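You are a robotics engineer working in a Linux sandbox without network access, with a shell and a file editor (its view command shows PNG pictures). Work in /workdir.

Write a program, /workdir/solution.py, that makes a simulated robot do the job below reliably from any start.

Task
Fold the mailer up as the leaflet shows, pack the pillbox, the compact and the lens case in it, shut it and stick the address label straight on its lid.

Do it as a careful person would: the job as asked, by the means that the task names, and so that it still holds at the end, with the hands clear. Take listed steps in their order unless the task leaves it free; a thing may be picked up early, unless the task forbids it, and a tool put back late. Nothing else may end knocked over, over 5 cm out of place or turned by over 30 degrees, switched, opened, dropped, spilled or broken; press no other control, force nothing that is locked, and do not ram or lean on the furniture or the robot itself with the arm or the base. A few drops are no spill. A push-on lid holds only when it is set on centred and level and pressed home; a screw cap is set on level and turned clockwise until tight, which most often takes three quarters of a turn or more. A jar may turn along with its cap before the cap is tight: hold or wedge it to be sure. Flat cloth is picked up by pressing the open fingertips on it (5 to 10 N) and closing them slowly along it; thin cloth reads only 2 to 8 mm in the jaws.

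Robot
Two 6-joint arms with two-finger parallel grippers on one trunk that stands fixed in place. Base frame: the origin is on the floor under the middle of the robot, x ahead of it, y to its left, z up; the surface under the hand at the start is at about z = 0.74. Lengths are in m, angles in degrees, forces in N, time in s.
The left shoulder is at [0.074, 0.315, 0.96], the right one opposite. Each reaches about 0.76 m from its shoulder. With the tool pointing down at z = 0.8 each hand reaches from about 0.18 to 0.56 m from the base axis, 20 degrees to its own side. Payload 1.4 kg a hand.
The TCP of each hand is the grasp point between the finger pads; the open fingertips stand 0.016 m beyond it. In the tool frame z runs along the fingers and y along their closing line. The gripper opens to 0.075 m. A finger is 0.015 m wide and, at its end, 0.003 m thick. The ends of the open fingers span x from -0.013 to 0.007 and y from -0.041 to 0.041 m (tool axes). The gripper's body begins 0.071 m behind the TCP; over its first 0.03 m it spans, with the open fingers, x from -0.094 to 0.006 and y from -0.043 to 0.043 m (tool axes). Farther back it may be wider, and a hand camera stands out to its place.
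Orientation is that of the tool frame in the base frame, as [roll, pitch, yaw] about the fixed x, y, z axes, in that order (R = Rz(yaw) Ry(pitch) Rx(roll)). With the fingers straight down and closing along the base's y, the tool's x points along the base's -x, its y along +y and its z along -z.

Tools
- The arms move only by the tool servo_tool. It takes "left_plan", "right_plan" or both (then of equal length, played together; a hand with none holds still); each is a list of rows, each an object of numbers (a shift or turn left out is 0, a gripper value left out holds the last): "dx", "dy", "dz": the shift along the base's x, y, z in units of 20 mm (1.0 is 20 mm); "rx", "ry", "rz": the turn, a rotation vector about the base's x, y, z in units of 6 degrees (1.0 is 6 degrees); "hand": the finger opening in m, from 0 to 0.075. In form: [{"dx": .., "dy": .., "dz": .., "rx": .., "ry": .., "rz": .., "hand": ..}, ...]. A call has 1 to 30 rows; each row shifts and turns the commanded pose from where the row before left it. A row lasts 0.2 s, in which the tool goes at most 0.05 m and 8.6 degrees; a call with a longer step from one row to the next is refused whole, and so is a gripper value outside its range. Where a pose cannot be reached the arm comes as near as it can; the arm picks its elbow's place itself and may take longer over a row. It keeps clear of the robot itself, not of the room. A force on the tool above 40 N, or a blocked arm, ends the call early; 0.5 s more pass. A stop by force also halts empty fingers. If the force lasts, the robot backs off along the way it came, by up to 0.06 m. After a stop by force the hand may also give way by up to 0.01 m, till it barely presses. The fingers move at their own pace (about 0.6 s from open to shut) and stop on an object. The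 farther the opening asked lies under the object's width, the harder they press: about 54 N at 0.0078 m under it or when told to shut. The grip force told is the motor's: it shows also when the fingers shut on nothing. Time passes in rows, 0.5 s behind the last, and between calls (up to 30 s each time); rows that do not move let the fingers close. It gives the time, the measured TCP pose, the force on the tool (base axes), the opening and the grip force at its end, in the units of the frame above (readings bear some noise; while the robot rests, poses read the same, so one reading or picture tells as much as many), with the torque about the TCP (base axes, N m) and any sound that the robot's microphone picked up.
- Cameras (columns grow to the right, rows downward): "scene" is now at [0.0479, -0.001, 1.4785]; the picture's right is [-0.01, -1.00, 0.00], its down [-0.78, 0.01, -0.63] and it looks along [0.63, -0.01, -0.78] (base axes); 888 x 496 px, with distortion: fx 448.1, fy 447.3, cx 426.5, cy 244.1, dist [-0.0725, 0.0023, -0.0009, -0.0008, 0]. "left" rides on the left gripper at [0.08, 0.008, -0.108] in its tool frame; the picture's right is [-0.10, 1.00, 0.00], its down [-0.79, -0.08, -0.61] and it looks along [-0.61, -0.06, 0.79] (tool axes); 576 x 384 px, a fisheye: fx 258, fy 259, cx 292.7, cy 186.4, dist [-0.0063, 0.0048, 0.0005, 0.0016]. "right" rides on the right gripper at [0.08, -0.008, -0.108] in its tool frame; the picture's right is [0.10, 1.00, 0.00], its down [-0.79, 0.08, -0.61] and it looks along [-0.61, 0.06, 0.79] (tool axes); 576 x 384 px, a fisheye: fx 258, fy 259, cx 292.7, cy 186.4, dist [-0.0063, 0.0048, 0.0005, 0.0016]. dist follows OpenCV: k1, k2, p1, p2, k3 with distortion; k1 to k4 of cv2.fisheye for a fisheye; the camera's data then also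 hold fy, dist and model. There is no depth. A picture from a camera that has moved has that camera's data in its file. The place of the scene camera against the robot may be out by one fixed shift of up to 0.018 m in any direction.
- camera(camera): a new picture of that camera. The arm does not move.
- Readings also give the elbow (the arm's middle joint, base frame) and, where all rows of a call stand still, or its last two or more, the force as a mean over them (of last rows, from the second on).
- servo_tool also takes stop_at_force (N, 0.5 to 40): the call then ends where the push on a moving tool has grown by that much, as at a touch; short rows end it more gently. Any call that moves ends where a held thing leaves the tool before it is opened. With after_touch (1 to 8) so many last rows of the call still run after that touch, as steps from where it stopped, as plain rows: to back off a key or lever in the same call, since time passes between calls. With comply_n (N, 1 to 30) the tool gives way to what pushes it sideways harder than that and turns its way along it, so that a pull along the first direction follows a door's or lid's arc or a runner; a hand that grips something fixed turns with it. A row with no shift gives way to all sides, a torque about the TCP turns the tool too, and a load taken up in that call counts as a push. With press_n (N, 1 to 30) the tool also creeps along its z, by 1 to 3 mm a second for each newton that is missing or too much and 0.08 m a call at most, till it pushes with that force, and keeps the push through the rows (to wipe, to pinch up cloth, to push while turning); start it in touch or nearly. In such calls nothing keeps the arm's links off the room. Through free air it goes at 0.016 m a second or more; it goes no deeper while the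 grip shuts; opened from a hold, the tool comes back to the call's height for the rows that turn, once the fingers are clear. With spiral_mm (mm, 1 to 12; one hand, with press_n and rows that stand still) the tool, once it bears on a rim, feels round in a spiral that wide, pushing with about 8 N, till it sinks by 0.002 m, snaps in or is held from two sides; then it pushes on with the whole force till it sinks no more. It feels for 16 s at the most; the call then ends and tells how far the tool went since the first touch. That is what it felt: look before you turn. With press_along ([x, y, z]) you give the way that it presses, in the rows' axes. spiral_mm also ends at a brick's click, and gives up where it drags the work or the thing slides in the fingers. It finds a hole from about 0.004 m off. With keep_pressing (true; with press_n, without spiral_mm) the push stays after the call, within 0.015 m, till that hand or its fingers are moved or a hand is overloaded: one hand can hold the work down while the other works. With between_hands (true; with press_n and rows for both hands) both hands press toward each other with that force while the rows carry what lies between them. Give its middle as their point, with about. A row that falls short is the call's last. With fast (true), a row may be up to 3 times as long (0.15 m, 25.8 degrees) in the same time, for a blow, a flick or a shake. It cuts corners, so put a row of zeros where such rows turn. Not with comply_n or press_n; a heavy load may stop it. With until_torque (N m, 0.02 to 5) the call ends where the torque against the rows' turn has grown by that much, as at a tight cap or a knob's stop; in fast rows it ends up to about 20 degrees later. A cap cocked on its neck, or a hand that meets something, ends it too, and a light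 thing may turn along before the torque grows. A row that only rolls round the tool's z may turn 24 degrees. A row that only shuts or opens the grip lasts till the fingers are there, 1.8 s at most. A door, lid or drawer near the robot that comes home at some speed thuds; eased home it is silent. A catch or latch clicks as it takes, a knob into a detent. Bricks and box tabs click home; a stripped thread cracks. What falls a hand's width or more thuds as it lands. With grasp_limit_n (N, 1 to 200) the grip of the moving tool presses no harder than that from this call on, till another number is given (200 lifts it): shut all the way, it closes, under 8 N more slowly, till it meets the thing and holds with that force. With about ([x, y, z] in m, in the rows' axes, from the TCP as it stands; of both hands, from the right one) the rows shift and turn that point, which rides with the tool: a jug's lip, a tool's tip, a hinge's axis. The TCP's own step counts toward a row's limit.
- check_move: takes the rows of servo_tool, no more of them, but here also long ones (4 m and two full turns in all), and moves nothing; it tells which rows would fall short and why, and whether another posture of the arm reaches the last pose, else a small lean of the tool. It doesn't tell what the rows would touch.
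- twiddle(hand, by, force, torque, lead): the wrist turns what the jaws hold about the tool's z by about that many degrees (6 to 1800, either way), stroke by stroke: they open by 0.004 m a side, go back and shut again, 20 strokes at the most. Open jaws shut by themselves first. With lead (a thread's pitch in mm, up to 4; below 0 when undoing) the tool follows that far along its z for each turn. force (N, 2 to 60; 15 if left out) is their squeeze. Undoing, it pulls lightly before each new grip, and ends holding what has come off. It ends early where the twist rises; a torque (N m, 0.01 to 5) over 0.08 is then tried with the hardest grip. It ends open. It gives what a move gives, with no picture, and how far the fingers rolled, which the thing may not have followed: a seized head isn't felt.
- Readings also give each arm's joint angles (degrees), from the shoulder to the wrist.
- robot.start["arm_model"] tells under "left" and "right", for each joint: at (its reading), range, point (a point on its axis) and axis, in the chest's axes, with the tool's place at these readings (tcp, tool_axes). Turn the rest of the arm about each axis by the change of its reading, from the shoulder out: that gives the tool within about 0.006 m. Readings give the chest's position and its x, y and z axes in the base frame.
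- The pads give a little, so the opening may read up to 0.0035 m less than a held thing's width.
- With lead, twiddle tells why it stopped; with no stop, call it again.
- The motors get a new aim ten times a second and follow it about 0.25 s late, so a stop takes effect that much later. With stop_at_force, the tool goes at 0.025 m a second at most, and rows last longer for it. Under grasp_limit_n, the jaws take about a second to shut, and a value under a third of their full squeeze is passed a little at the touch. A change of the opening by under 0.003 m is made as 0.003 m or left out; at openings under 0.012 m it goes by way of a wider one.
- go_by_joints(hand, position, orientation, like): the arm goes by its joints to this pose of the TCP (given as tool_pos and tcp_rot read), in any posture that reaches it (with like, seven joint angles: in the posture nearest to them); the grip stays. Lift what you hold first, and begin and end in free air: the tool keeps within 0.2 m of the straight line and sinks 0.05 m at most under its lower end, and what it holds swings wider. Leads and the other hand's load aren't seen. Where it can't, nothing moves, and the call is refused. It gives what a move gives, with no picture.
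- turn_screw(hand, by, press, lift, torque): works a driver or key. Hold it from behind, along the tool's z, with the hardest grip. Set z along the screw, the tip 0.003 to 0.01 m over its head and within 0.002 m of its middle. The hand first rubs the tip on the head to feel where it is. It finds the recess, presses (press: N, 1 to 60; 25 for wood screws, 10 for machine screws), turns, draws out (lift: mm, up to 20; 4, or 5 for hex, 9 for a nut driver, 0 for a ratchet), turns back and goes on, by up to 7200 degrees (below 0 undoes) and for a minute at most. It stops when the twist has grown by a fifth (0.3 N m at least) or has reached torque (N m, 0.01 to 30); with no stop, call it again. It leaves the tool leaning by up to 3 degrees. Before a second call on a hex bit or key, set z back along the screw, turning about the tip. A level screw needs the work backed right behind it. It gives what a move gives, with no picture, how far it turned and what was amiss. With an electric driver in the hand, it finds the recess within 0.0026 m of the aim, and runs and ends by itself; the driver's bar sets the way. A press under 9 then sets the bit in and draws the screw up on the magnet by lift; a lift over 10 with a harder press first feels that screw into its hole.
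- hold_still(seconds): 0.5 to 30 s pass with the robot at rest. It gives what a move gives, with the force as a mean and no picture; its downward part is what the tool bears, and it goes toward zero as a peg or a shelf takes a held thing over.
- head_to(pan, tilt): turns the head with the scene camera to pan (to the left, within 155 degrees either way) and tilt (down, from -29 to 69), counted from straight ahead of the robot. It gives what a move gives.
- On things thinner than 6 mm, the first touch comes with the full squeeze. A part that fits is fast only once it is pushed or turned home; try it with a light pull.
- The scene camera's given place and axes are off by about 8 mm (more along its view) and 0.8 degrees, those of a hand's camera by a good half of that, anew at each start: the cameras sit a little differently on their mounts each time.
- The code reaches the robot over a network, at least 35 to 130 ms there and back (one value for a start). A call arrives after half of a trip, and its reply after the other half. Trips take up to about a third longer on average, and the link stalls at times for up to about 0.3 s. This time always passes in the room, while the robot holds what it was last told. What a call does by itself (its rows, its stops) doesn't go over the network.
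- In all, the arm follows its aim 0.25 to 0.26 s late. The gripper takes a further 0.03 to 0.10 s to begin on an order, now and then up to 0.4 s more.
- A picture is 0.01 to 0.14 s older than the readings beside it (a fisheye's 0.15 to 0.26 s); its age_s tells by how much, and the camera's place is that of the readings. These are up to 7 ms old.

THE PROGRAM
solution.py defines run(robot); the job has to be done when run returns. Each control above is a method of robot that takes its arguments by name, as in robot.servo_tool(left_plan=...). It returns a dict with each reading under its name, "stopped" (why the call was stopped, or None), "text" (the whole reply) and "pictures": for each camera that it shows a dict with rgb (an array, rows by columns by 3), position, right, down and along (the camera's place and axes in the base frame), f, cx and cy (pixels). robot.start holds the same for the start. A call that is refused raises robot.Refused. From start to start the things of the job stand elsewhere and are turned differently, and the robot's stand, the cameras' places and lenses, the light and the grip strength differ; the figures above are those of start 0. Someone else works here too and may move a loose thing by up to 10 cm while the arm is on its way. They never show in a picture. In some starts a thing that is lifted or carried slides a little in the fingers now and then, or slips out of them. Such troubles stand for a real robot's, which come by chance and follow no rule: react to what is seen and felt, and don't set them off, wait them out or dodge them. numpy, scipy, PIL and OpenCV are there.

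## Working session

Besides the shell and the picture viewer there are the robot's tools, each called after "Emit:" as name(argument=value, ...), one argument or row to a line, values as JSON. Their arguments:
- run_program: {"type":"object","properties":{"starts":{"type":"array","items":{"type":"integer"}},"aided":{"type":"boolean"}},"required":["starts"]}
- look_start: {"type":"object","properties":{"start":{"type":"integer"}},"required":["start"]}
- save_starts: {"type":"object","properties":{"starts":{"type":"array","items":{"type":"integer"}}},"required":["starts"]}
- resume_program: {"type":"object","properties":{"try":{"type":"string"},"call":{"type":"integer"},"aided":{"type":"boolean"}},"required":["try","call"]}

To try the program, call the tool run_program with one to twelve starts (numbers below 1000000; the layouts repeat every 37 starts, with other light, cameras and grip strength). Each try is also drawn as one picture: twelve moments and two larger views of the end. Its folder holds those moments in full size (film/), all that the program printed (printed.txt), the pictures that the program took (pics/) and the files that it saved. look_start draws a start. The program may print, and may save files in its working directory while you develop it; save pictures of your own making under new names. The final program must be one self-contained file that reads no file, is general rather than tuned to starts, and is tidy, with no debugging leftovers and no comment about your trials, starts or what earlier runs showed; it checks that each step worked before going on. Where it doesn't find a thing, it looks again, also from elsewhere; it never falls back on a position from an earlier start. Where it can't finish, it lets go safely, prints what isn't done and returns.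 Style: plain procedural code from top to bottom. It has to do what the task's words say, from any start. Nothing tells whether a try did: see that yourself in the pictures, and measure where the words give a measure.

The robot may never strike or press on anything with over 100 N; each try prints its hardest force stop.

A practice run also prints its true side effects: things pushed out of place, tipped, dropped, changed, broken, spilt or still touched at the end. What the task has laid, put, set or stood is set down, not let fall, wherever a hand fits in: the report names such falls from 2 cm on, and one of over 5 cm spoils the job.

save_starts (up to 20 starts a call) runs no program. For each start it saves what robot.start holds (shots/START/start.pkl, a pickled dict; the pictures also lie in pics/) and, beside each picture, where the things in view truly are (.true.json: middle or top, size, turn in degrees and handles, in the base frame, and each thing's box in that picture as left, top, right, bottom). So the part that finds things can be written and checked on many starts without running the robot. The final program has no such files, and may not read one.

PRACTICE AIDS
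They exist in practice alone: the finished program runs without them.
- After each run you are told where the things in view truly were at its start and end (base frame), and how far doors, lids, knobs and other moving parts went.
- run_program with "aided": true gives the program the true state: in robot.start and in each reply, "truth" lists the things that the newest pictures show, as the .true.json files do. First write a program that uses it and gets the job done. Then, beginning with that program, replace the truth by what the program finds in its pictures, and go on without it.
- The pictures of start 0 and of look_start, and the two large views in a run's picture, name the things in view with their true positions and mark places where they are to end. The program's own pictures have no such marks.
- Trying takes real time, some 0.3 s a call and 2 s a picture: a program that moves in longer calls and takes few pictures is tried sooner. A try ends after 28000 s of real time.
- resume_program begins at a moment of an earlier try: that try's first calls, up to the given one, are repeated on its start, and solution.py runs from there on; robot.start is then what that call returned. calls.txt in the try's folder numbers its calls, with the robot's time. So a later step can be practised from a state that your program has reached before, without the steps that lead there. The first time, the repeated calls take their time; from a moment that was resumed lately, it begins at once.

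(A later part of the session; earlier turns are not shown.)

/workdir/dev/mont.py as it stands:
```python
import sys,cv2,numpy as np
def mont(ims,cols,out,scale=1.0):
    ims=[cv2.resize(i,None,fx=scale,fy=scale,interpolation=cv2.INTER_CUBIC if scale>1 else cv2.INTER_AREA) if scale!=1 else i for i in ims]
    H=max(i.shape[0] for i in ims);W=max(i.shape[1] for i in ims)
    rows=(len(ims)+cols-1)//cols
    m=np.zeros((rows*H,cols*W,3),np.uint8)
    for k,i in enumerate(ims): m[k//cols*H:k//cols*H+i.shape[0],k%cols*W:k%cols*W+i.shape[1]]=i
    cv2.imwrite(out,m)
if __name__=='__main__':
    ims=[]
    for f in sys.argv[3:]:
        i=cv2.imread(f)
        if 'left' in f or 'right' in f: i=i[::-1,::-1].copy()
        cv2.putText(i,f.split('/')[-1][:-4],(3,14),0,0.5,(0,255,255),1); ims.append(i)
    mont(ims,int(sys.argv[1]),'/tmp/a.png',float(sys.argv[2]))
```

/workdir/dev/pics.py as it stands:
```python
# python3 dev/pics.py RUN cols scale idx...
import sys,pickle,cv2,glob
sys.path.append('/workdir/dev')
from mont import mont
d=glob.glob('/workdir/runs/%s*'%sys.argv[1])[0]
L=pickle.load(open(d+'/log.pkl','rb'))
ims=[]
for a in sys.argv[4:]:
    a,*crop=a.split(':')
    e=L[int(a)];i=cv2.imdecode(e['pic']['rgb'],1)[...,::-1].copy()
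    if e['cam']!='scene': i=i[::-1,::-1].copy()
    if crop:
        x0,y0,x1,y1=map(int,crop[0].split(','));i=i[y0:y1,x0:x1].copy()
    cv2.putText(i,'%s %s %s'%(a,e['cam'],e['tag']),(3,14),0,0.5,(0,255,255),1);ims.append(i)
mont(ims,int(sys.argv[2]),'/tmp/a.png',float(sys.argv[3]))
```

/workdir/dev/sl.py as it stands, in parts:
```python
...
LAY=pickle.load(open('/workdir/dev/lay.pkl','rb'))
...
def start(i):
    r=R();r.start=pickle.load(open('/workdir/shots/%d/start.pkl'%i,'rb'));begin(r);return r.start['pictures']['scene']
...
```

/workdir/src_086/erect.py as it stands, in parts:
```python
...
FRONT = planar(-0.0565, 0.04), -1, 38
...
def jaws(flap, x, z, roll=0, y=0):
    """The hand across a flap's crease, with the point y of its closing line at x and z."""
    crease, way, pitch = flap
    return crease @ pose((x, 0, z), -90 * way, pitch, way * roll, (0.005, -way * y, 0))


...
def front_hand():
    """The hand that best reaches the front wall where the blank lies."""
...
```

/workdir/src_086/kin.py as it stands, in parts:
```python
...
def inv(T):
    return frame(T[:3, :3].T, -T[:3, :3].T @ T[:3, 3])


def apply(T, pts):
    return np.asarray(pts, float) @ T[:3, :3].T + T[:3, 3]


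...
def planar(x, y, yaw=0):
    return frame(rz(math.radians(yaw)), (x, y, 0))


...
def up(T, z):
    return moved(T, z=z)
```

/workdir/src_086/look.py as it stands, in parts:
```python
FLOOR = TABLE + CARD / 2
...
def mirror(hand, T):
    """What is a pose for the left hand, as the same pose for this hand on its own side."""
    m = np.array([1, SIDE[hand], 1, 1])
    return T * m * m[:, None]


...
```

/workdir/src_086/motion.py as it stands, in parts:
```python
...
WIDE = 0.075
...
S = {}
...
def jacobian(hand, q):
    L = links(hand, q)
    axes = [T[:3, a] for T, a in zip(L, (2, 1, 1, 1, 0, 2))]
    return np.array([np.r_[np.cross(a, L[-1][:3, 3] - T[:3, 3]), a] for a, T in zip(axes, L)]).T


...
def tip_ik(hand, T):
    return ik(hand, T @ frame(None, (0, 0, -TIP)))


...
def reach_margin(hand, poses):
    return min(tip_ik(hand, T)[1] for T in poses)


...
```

```bash
cd /workdir && cat dev/dry.py | head -70; cat src/kin.py | sed -n 60,144p
```

```text
# dev only: dry run on the layouts with an ideal robot
exec(open('/workdir/dev/sl.py').read())
import inspect
ROWS=[];STEP=[''];NOTES=[]
def note(*a):
    if a[0] in ('REACH','front hand','work place','pinch','turning place'): NOTES.append(a)
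def peek(*a): pass
def tell(*a): pass
DEV={}
def set_reply():
    r=dict(S['reply'])
    for h in SIDE:
        T=fk(h,S[h]['want']);r[h+'_tool_pos']=T[:3,3];r[h+'_tcp_rot']=Rot.from_matrix(T[:3,:3]).as_euler('xyz',degrees=True)
    S['reply']=r
def send(rows,again=True,**o):
    n=len(next(iter(rows.values())))
    for k in range(n):
        for h,p in rows.items(): S[h]['want'],S[h]['grip'],S[h]['push']=p[k]
        ROWS.append((STEP[0],{h:(S[h]['want'],S[h]['grip']) for h in SIDE},tuple(rows),S['box'].copy(),dict(S['angles'])))
    set_reply();return True
def joints(h): return S[h]['want']
def settle(*a,**k): pass
def wait(s): pass
def width(h): return {'pry':0.06,'set_aside':0.03,'narrow':0.0100,'fold_second_side':0.009}.get(inspect.stack()[1].function,0.003)
def clamp(h,w): stay(h,3,0.0)
def squeeze(h): stay(h,3,0.0)
def match(*a): return np.eye(4),1
def holding(s): return True
def passable(*a): return True
def miss(*a): return ''
def picture(c): return None
def has_moved(): return False
def look(guess=None,free=None):
    A=S['angles'];g=dict(guess or {})
    for k,v in g.items(): A[k]=45 if v==28 and 'inner' in k else 33 if v==28 else v
def true(i,n):
    L=LAY[i]
    if n=='board':
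        a,b=(np.array(L[k]['centre']) for k in ('pillbox','lens case'))
        if 'lost property board' in L: return frame(rz(np.radians(L['pillbox']['yaw'])),L['lost property board']['centre'])
        return frame(rz(np.radians(L['pillbox']['yaw'])),(a+b)/2)
    if n=='label': t=L['address label'];return frame(rz(np.radians((t['yaw']+180)%180-90)),t['centre'])
    if n not in L:
        T=true(i,'pillbox');T[:2,3]=(T[:2,3]+true(i,'lens case')[:2,3])/2;return T
    t=L[n];return up(frame(rz(np.radians(t['yaw'])),t['centre']),0.009)
WORLD={}
def spot(hand,*names):
    for n in names: S[n]=WORLD[n]
def locate(pic,C,name,mid,reach,*a): return WORLD[name],2.0*(reach!=0.015)
LAID=[0]
def label_on_lid():
    LAID[0]+=1
    return None if LAID[0]==1 else planar(0.002,LABEL_Y)
def find(pic,C,name,*a): return WORLD[name],2.0
_let_go=let_go;_pick=pick_up;HELD=[None]
def pick_up(name,*a): HELD[0]=name;return _pick(name,*a)
def let_go(size):
    T=wanted('left')@S['load'];WORLD[HELD[0]]=up(planar(*T[:2,3],yaw_of(T)),T[2,3]+STANDS[HELD[0]][0]);_let_go(size)
def dry(i):
    start(i);ROWS.clear();NOTES.clear();LAID[0]=0
    t=LAY[i]['mailer'];S.update(box=up(planar(*t['centre'][:2],(t['yaw']+180)%180-90),FLOOR),angles={},scene=np.eye(4))
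    for n in ('board','label',*PACKING): WORLD[n]=true(i,n)
    out=[]
    def bear():
        park('left','right');v=[len(survey(h,S['box'])) for h in SIDE];out.append(v)
    for name,step,_ in job():
        STEP[0]=name
        try: (bear if name=='finding the blank' else step)()
        except Failed as e: out.append('%s: %s'%(name,e));break
    return out


def links(hand, q):
    """Frames of the six joints and of the TCP."""
    out = []
    T = frame(None, (0.06, 0.3 * SIDE[hand], 0.96))
    steps = ((rz, (0, 0, 0)), (ry, (0.02, 0, 0)), (ry, (0, 0, 0.264)), (ry, (-0.06, 0, 0.245)),
             (rx, (0, 0, 0.074)), (rz, (0, 0, 0)))
    for (turn, shift), a in zip(steps, q):
        T = T @ frame(turn(a), shift)
        out.append(T)
    out.append(T @ frame(None, (0.044, 0, 0.1663)))
    return out


def fk(hand, q):
    return links(hand, q)[-1]


def ik(hand, T):
    """Joint angles for a TCP pose, and the margin (rad) to the nearest limit; below 0 if out of reach."""
    R = T[:3, :3]
    w = T[:3, 3] - R @ (0.044, 0, 0.1663) - (0.06, 0.3 * SIDE[hand], 0.96)
    q1 = math.atan2(w[1], w[0])
    M = rz(-q1) @ R
    q5 = math.asin(max(-1.0, min(1.0, -M[1, 2])))
    pitch = math.atan2(M[0, 2], M[2, 2])
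    if pitch < -0.5:
        pitch += 2 * math.pi
    q6 = math.atan2(M[1, 0], M[1, 1])
    r = math.hypot(w[0], w[1]) - 0.02 - 0.074 * math.sin(pitch)
    z = w[2] - 0.074 * math.cos(pitch)
    a, b, bend = 0.264, math.hypot(0.06, 0.245), math.atan2(0.06, 0.245)
    c = (r * r + z * z - a * a - b * b) / (2 * a * b)
    e = math.acos(max(-1.0, min(1.0, c)))
    q2 = math.atan2(r, z) - math.atan2(b * math.sin(e), a + b * math.cos(e))
    q3 = e + bend
    q = np.array([q1, q2, q3, pitch - q2 - q3, q5, q6])
    margin = min(np.min(q - Q_LOW), np.min(Q_HIGH - q), e - 0.2 if c < 1 else -0.2 - 3 * (c - 1))
    return q, margin


def read_pose(reply, hand):
    R = Rot.from_euler('xyz', reply[hand + '_tcp_rot'], degrees=True).as_matrix()
    return frame(R, reply[hand + '_tool_pos'])


def read_joints(reply, hand):
    a = reply[hand + '_joint angles']
    s = -SIDE[hand]
    return np.radians([s * a[0], a[1], a[3], a[4], s * (a[5] - 90), s * a[6]])


def blend(A, B, s):
    R = rotmat(rotvec(B[:3, :3] @ A[:3, :3].T) * s) @ A[:3, :3]
    return frame(R, A[:3, 3] + s * (B[:3, 3] - A[:3, 3]))


def row_between(A, B):
    d = (B[:3, 3] - A[:3, 3]) / 0.02
    w = np.degrees(rotvec(B[:3, :3] @ A[:3, :3].T)) / 6
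    return dict(zip(('dx', 'dy', 'dz', 'rx', 'ry', 'rz'), map(float, np.r_[d, w])))


def pose(p, heading, pitch=0, roll=0, point=(0, 0, 0)):
    """A hand pose with its point at p. heading: where the camera's side faces; the wrist leans to that side by
    pitch and to the tool's +y by roll (degrees)."""
    R = rz(math.radians(heading)) @ rx(math.radians(180 + roll)) @ ry(-math.radians(pitch))
    return frame(R, np.asarray(p, float) - R @ point)


def planar(x, y, yaw=0):
    return frame(rz(math.radians(yaw)), (x, y, 0))


def yaw_of(T):
    return math.degrees(math.atan2(T[1, 0], T[0, 0]))


def moved(T, x=0.0, y=0.0, z=0.0):
    return frame(None, (x, y, z)) @ T


def up(T, z):
    return moved(T, z=z)
```

```bash
cd /workdir && cat > dev/t33.py <<'E'
exec(open('/workdir/dev/sl.py').read())
rows=[]
for i in range(37):
    start(i);t=LAY[i]['mailer'];yaw=(t['yaw']+180)%180-90;S['box']=up(planar(*t['centre'][:2],yaw),FLOOR)
    s='%2d x %.0f y %4.0f yaw %4.0f |'%(i,*np.array(t['centre'][:2])*1000,yaw)
    h=front_hand()
    poses=[S['box']@mirror(h,jaws(FRONT,0.005,z,roll,WIDE/2)) for z,roll in ((0.1,2),(0,2),(0,-43))]
    q=tip_ik(h,poses[1])[0];J=jacobian(h,q)
    cam=apply(poses[1],(0.08,0,-0.125));wr=apply(poses[1],(-0.044,0,-0.182))
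    amp=np.linalg.norm(np.linalg.inv(J.T)[:3]*np.array([0.5,2.5,1.3,0.2,0.16,0.12]))
    s+=' %5s margin %.2f cam %s wrist %s q %s amp %.0f'%(h,reach_margin(h,poses),(cam*1000).round(),(wr*1000).round(),np.degrees(q).round(),amp)
    rows.append((t['centre'][0],s))
for _,s in sorted(rows): print(s)
E
python3 dev/t33.py; grep -h "would meet" runs/*/log.txt | cut -c1-150 | sed 's/^[0-9/]* //' | sort | uniq -c | sort -rn | head -8; grep -l "would meet" runs/*/log.txt | tr '\n' ' '
```

```text
24 x 338 y  -35 yaw   19 | right margin 0.19 cam [ 309. -231.  792.] wrist [ 285. -173.  914.] q [ 29.  22. 142.   7. -37. -77.] amp 14
28 x 361 y   41 yaw  -41 | right margin 0.79 cam [177. -32. 792.] wrist [215.  18. 914.] q [ 64.  33. 126. -16.  11.  11.] amp 12
22 x 366 y    1 yaw    4 | right margin 0.48 cam [ 288. -181.  792.] wrist [ 279. -119.  914.] q [ 40.  24. 140. -10. -29. -48.] amp 13
21 x 372 y    6 yaw  -15 | right margin 0.58 cam [ 239. -141.  792.] wrist [251. -79. 914.] q [ 49.  25. 141. -22. -14. -22.] amp 13
14 x 374 y   48 yaw   16 |  left margin 0.44 cam [238. 192. 792.] wrist [251. 131. 914.] q [-41.  21. 150. -25.  18.  28.] amp 15
23 x 381 y   38 yaw   14 |  left margin 0.49 cam [250. 187. 792.] wrist [261. 125. 914.] q [-41.  22. 147. -22.  19.  30.] amp 14
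19 x 393 y -105 yaw  -16 | right margin 0.39 cam [ 257. -249.  792.] wrist [ 270. -188.  914.] q [ 28.  18. 152. -20. -25. -40.] amp 16
25 x 398 y  -77 yaw   15 |  left margin 0.60 cam [265.  70. 792.] wrist [277.   8. 914.] q [-53.  35. 123. -14.  12.  18.] amp 12
 9 x 400 y -105 yaw   -6 | right margin 0.43 cam [ 291. -271.  792.] wrist [ 294. -208.  914.] q [ 21.  20. 147.  -8. -32. -57.] amp 14
15 x 401 y  -40 yaw  -11 | right margin 0.57 cam [ 278. -195.  792.] wrist [ 286. -133.  914.] q [ 36.  24. 143. -17. -23. -37.] amp 14
20 x 412 y  -87 yaw  -23 | right margin 0.48 cam [ 260. -214.  792.] wrist [ 280. -154.  914.] q [ 33.  22. 147. -23. -18. -29.] amp 14
 5 x 413 y   -9 yaw   24 |  left margin 0.61 cam [258. 115. 792.] wrist [280.  56. 914.] q [-48.  30. 132. -19.   9.  16.] amp 12
12 x 417 y  -44 yaw   60 |  left margin 0.91 cam [219. -35. 792.] wrist [271. -70. 914.] q [-60.  44. 104.  -1. -20. -24.] amp 12
29 x 418 y  -19 yaw    1 |  left margin 0.43 cam [324. 155. 792.] wrist [321.  93. 914.] q [-38.  31. 128.  -7.  27.  44.] amp 12
18 x 420 y   48 yaw   14 |  left margin 0.59 cam [289. 197. 792.] wrist [300. 135. 914.] q [-34.  25. 140. -17.  23.  36.] amp 13
26 x 430 y   71 yaw  -36 | right margin 0.77 cam [253. -18. 792.] wrist [286.  35. 914.] q [ 56.  40. 112. -10.   3.   0.] amp 12
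30 x 437 y   11 yaw  -13 | right margin 0.58 cam [ 309. -140.  792.] wrist [319. -78. 914.] q [ 41.  32. 128. -13. -20. -31.] amp 12
 3 x 438 y   52 yaw   -7 | right margin 0.58 cam [ 326. -112.  792.] wrist [330. -49. 914.] q [ 43.  35. 120.  -7. -22. -34.] amp 12
17 x 438 y   67 yaw   -4 | right margin 0.49 cam [ 335. -102.  792.] wrist [335. -40. 914.] q [ 43.  37. 117.  -5. -23. -37.] amp 12
 6 x 439 y   63 yaw   -6 | right margin 0.56 cam [ 330. -103.  792.] wrist [333. -40. 914.] q [ 44.  37. 118.  -6. -22. -35.] amp 12
27 x 439 y  109 yaw   14 |  left margin 0.50 cam [308. 258. 792.] wrist [319. 196. 914.] q [-22.  24. 141. -11.  29.  48.] amp 13
33 x 439 y   40 yaw   17 |  left margin 0.58 cam [301. 182. 792.] wrist [315. 121. 914.] q [-35.  28. 135. -16.  21.  32.] amp 13
 2 x 443 y   11 yaw  -52 | right margin 0.91 cam [248. -26. 792.] wrist [295.  16. 914.] q [ 53.  39. 114. -10.  11.  11.] amp 12
16 x 443 y -115 yaw   32 |  left margin 0.76 cam [273. -14. 792.] wrist [302. -69. 914.] q [-57.  46. 100.  -4.  -1.   2.] amp 12
 7 x 450 y -112 yaw  -27 | right margin 0.57 cam [ 289. -228.  792.] wrist [ 314. -170.  914.] q [ 27.  24. 142. -20. -20. -31.] amp 13
 8 x 451 y   25 yaw  -14 | right margin 0.58 cam [ 320. -124.  792.] wrist [331. -62. 914.] q [ 41.  34. 123. -11. -19. -30.] amp 12
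32 x 454 y -112 yaw   27 |  left margin 0.69 cam [293.   4. 792.] wrist [318. -54. 914.] q [-54.  46. 101.  -5.   4.   8.] amp 12
 4 x 459 y -221 yaw   27 |  left margin 0.44 cam [ 298. -105.  792.] wrist [ 323. -163.  914.] q [-60.  64.  64.  14.   0.   3.] amp 17
34 x 459 y  -34 yaw   -2 | right margin 0.18 cam [ 362. -207.  792.] wrist [ 360. -144.  914.] q [ 27.  32. 125.   0. -32. -55.] amp 12
36 x 459 y    1 yaw   55 |  left margin 0.92 cam [263.  28. 792.] wrist [312. -12. 914.] q [-51.  40. 112.  -9. -11. -12.] amp 12
 0 x 463 y   16 yaw    1 |  left margin 0.14 cam [369. 190. 792.] wrist [366. 128. 914.] q [-29.  34. 122.   1.  31.  54.] amp 12
10 x 463 y  -90 yaw  -59 | right margin 0.81 cam [ 265. -103.  792.] wrist [317. -67. 914.] q [ 42.  33. 128. -17.   8.   8.] amp 12
31 x 465 y   58 yaw   -7 | right margin 0.44 cam [ 353. -106.  792.] wrist [357. -43. 914.] q [ 41.  39. 113.  -3. -23. -36.] amp 12
 1 x 467 y -100 yaw   55 |  left margin 0.90 cam [271. -73. 792.] wrist [ 320. -113.  914.] q [-58.  54.  83.   7. -15. -17.] amp 14
13 x 473 y   79 yaw    3 |  left margin 0.08 cam [373. 250. 792.] wrist [372. 187. 914.] q [-20.  31. 126.   5.  34.  62.] amp 12
11 x 475 y  -61 yaw  -16 | right margin 0.55 cam [ 339. -205.  792.] wrist [ 352. -144.  914.] q [ 28.  30. 129.  -9. -25. -40.] amp 12
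35 x 513 y   28 yaw  -64 | right margin 0.97 cam [315.  32. 792.] wrist [369.  64. 914.] q [50. 52. 87.  6. 16. 18.] amp 13
      1 left hand would fall short: row 2 (row 2: the arm would meet the other arm; short by 0.009 m and 0.0 degrees; another posture of the arm reaches t
      1 SAID right hand out of reach, approached as far as the arm can: row 5 (row 5: the arm would meet the robot's body; short by 0.006 m and 0.0 degree
      1 SAID right hand out of reach, approached as far as the arm can: row 4 (row 4: the arm would meet the robot's body; short by 0.018 m and 4.0 deg
      1 SAID right hand out of reach, approached as far as the arm can: row 4 (row 4: the arm would meet the other arm; short by 0.012 m and 2.0 degrees)
      1 SAID right hand out of reach, approached as far as the arm can: row 3 (row 3: the arm would meet the other arm; short by 0.015 m and 4.0 degrees)
      1 SAID right hand out of reach, approached as far as the arm can: row 26 (row 26: the arm would meet the robot's body; short by 0.011 m and 0.0 degr
      1 SAID right hand out of reach, approached as far as the arm can: row 12 (row 12: the arm would meet the other arm; short by 0.006 m and 0.0 degree
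      1 SAID right hand out of reach, approached as far as the arm can: row 1 (row 1: the arm would meet the robot's body; short by 0.047 m and 1.0 deg
runs/019_start0/log.txt runs/021_start0/log.txt runs/024_start0/log.txt runs/055_start0/log.txt runs/070_start0/log.txt runs/071_start0/log.txt runs/079_start0/log.txt runs/082_start39/log.txt runs/087_start132/log.txt 
```

```bash
cd /workdir && python3 dev/pics.py 087_start132 2 1 18 19 21 24
```

```text
(no output)
```

View /tmp/a.png

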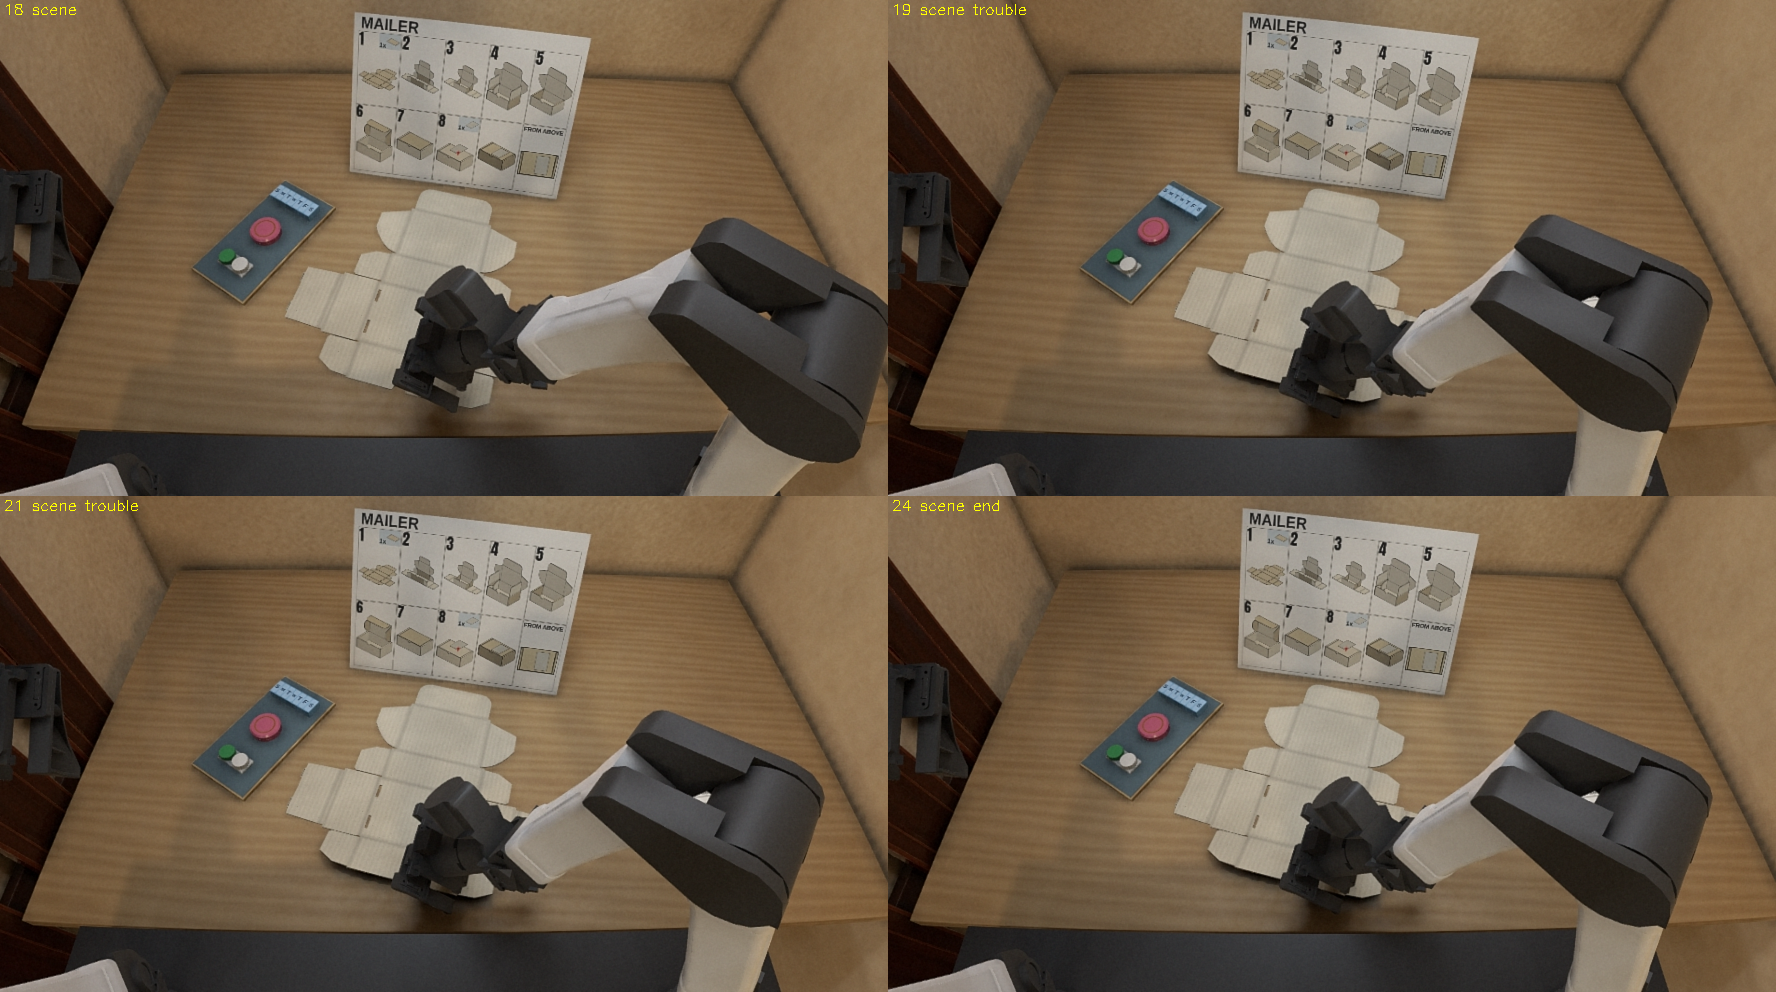

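```bash
cd /workdir && for r in 079_start0 082_start39 071_start0; do echo == $r; grep -E "=====|would meet" runs/$r/log.txt | grep -B1 "would meet" | cut -c1-170; done; grep -h "turning place\|work place" runs/08[3-7]*/log.txt | cut -d' ' -f2- | paste - - | sort | uniq | head -30; sed -n 70,100p dev/dry.py; cat dev/clear.py | head -80; grep -n "RIM" src/*.py | head -3
```

```text
== 079_start0
1/2 left hand would fall short: row 2 (row 2: the arm would meet the other arm; short by 0.009 m and 0.0 degrees; another posture of the arm reaches the last pose)
== 082_start39
694/1251 ===== sticking the label on 07:23:40
719/1291 SAID left hand out of reach, approached as far as the arm can: row 10 (row 10: the arm would meet the other arm; short by 0.004 m and 0.0 degrees)
723/1294 SAID right hand out of reach, approached as far as the arm can: row 1 (row 1: the arm would meet the other arm; short by 0.011 m and 2.0 degrees)
== 071_start0
1062 SAID right hand out of reach, approached as far as the arm can: row 3 (row 3: the arm would meet the other arm; short by 0.015 m and 4.0 degrees)
turning place [365.   0.]	work place 0.000 left
turning place [365.  10.]	work place 0.060 left
turning place [365. -20.]	work place 0.000 left
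work place -0.010 left	turning place [365. -10.]
work place -0.025 right	work place -0.020 right
work place -0.025 right	work place -0.025 right
work place -0.035 left	turning place [365. -40.]
work place -0.040 left	turning place [365. -30.]
work place -0.060 right	turning place [365. -50.]
work place -0.060 right	work place -0.060 right
work place -0.070 left	turning place [350. -70.]
work place -0.070 right	turning place [350. -70.]
work place -0.070 right	work place -0.040 left
work place -0.070 right	work place -0.070 right
work place 0.000 left	turning place [365.   0.]
work place 0.000 right	turning place [365.   0.]
work place 0.005 left	work place 0.005 left
work place 0.060 left	work place 0.060 left
    return out
def margins():
    M={}
    for name,hands,moving,B,A in ROWS:
        for h in moving:
            q=hands[h][0];m=min(np.min(q-Q_LOW),np.min(Q_HIGH-q),q[2]-0.24-0.2)
            M[name]=min(M.get(name,9),m)
    return M
if __name__=='__main__':
    for i in map(int,sys.argv[1:]) if sys.argv[1:] else range(37):
        out=dry(i);print(i,'yaw %.0f'%((LAY[i]['mailer']['yaw']+180)%180-90),out,[n[1:] for n in NOTES],{k[:14]:round(float(v),2) for k,v in margins().items() if v<0.03},len(ROWS)//5,'s')
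# clearances along a dry run
import sys;sys.argv=sys.argv[:1]+['-']+sys.argv[1:]
exec(open('/workdir/dev/reach.py').read())
g=open('/workdir/dev/geo.py').read()
from scipy.spatial import ConvexHull
exec(g[g.index('def boxv'):g.index('def draw')])
def check(step,panels,every=2,lim=6,angles={}):
    for k,(name,hands,moving,B,A) in enumerate(ROWS):
        if name!=step or k%every: continue
        P={h:arm_parts(h,to_tip(fk(h,hands[h][0])),hands[h][1])[0] for h in SIDE}
        C={n:v for n,v in card_parts(B,{**A,**angles}).items() if any(n.endswith(p) for p in panels)}
        for h in moving:
            a=nearest(P[h],C);b=nearest(P[h],P[OTHER[h]])
            if a[0][0]<lim or b[0][0]<3*lim: print(k,h,mirror(h,inv(B)@to_tip(fk(h,hands[h][0])))[:3,3]*1000,a,b)
def arms(step,every=3):
    best=(999,)
    for k,(name,hands,moving,B,A) in enumerate(ROWS):
        if name!=step or k%every: continue
        if np.linalg.norm(fk('left',hands['left'][0])[:3,3]-fk('right',hands['right'][0])[:3,3])>0.35: continue
        P={h:arm_parts(h,to_tip(fk(h,hands[h][0])),hands[h][1])[0] for h in SIDE}
        b=nearest(P['left'],P['right'])[0]
        if b[0]<best[0]: best=(*b,moving,mirror(moving[0],inv(B)@to_tip(fk(moving[0],hands[moving[0]][0])))[:3,3]*1000)
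    return best
src/card.py:25:EDGE = np.r_[RIM, CREASE]
src/card.py:26:EDGE_OUT = np.r_[RIM_OUT, -CREASE_IN]
src/card.py:27:EDGE_PANEL = np.array([NAMES.index(n) for n in [*RIM_PANEL, *CREASE_PANEL]])
```

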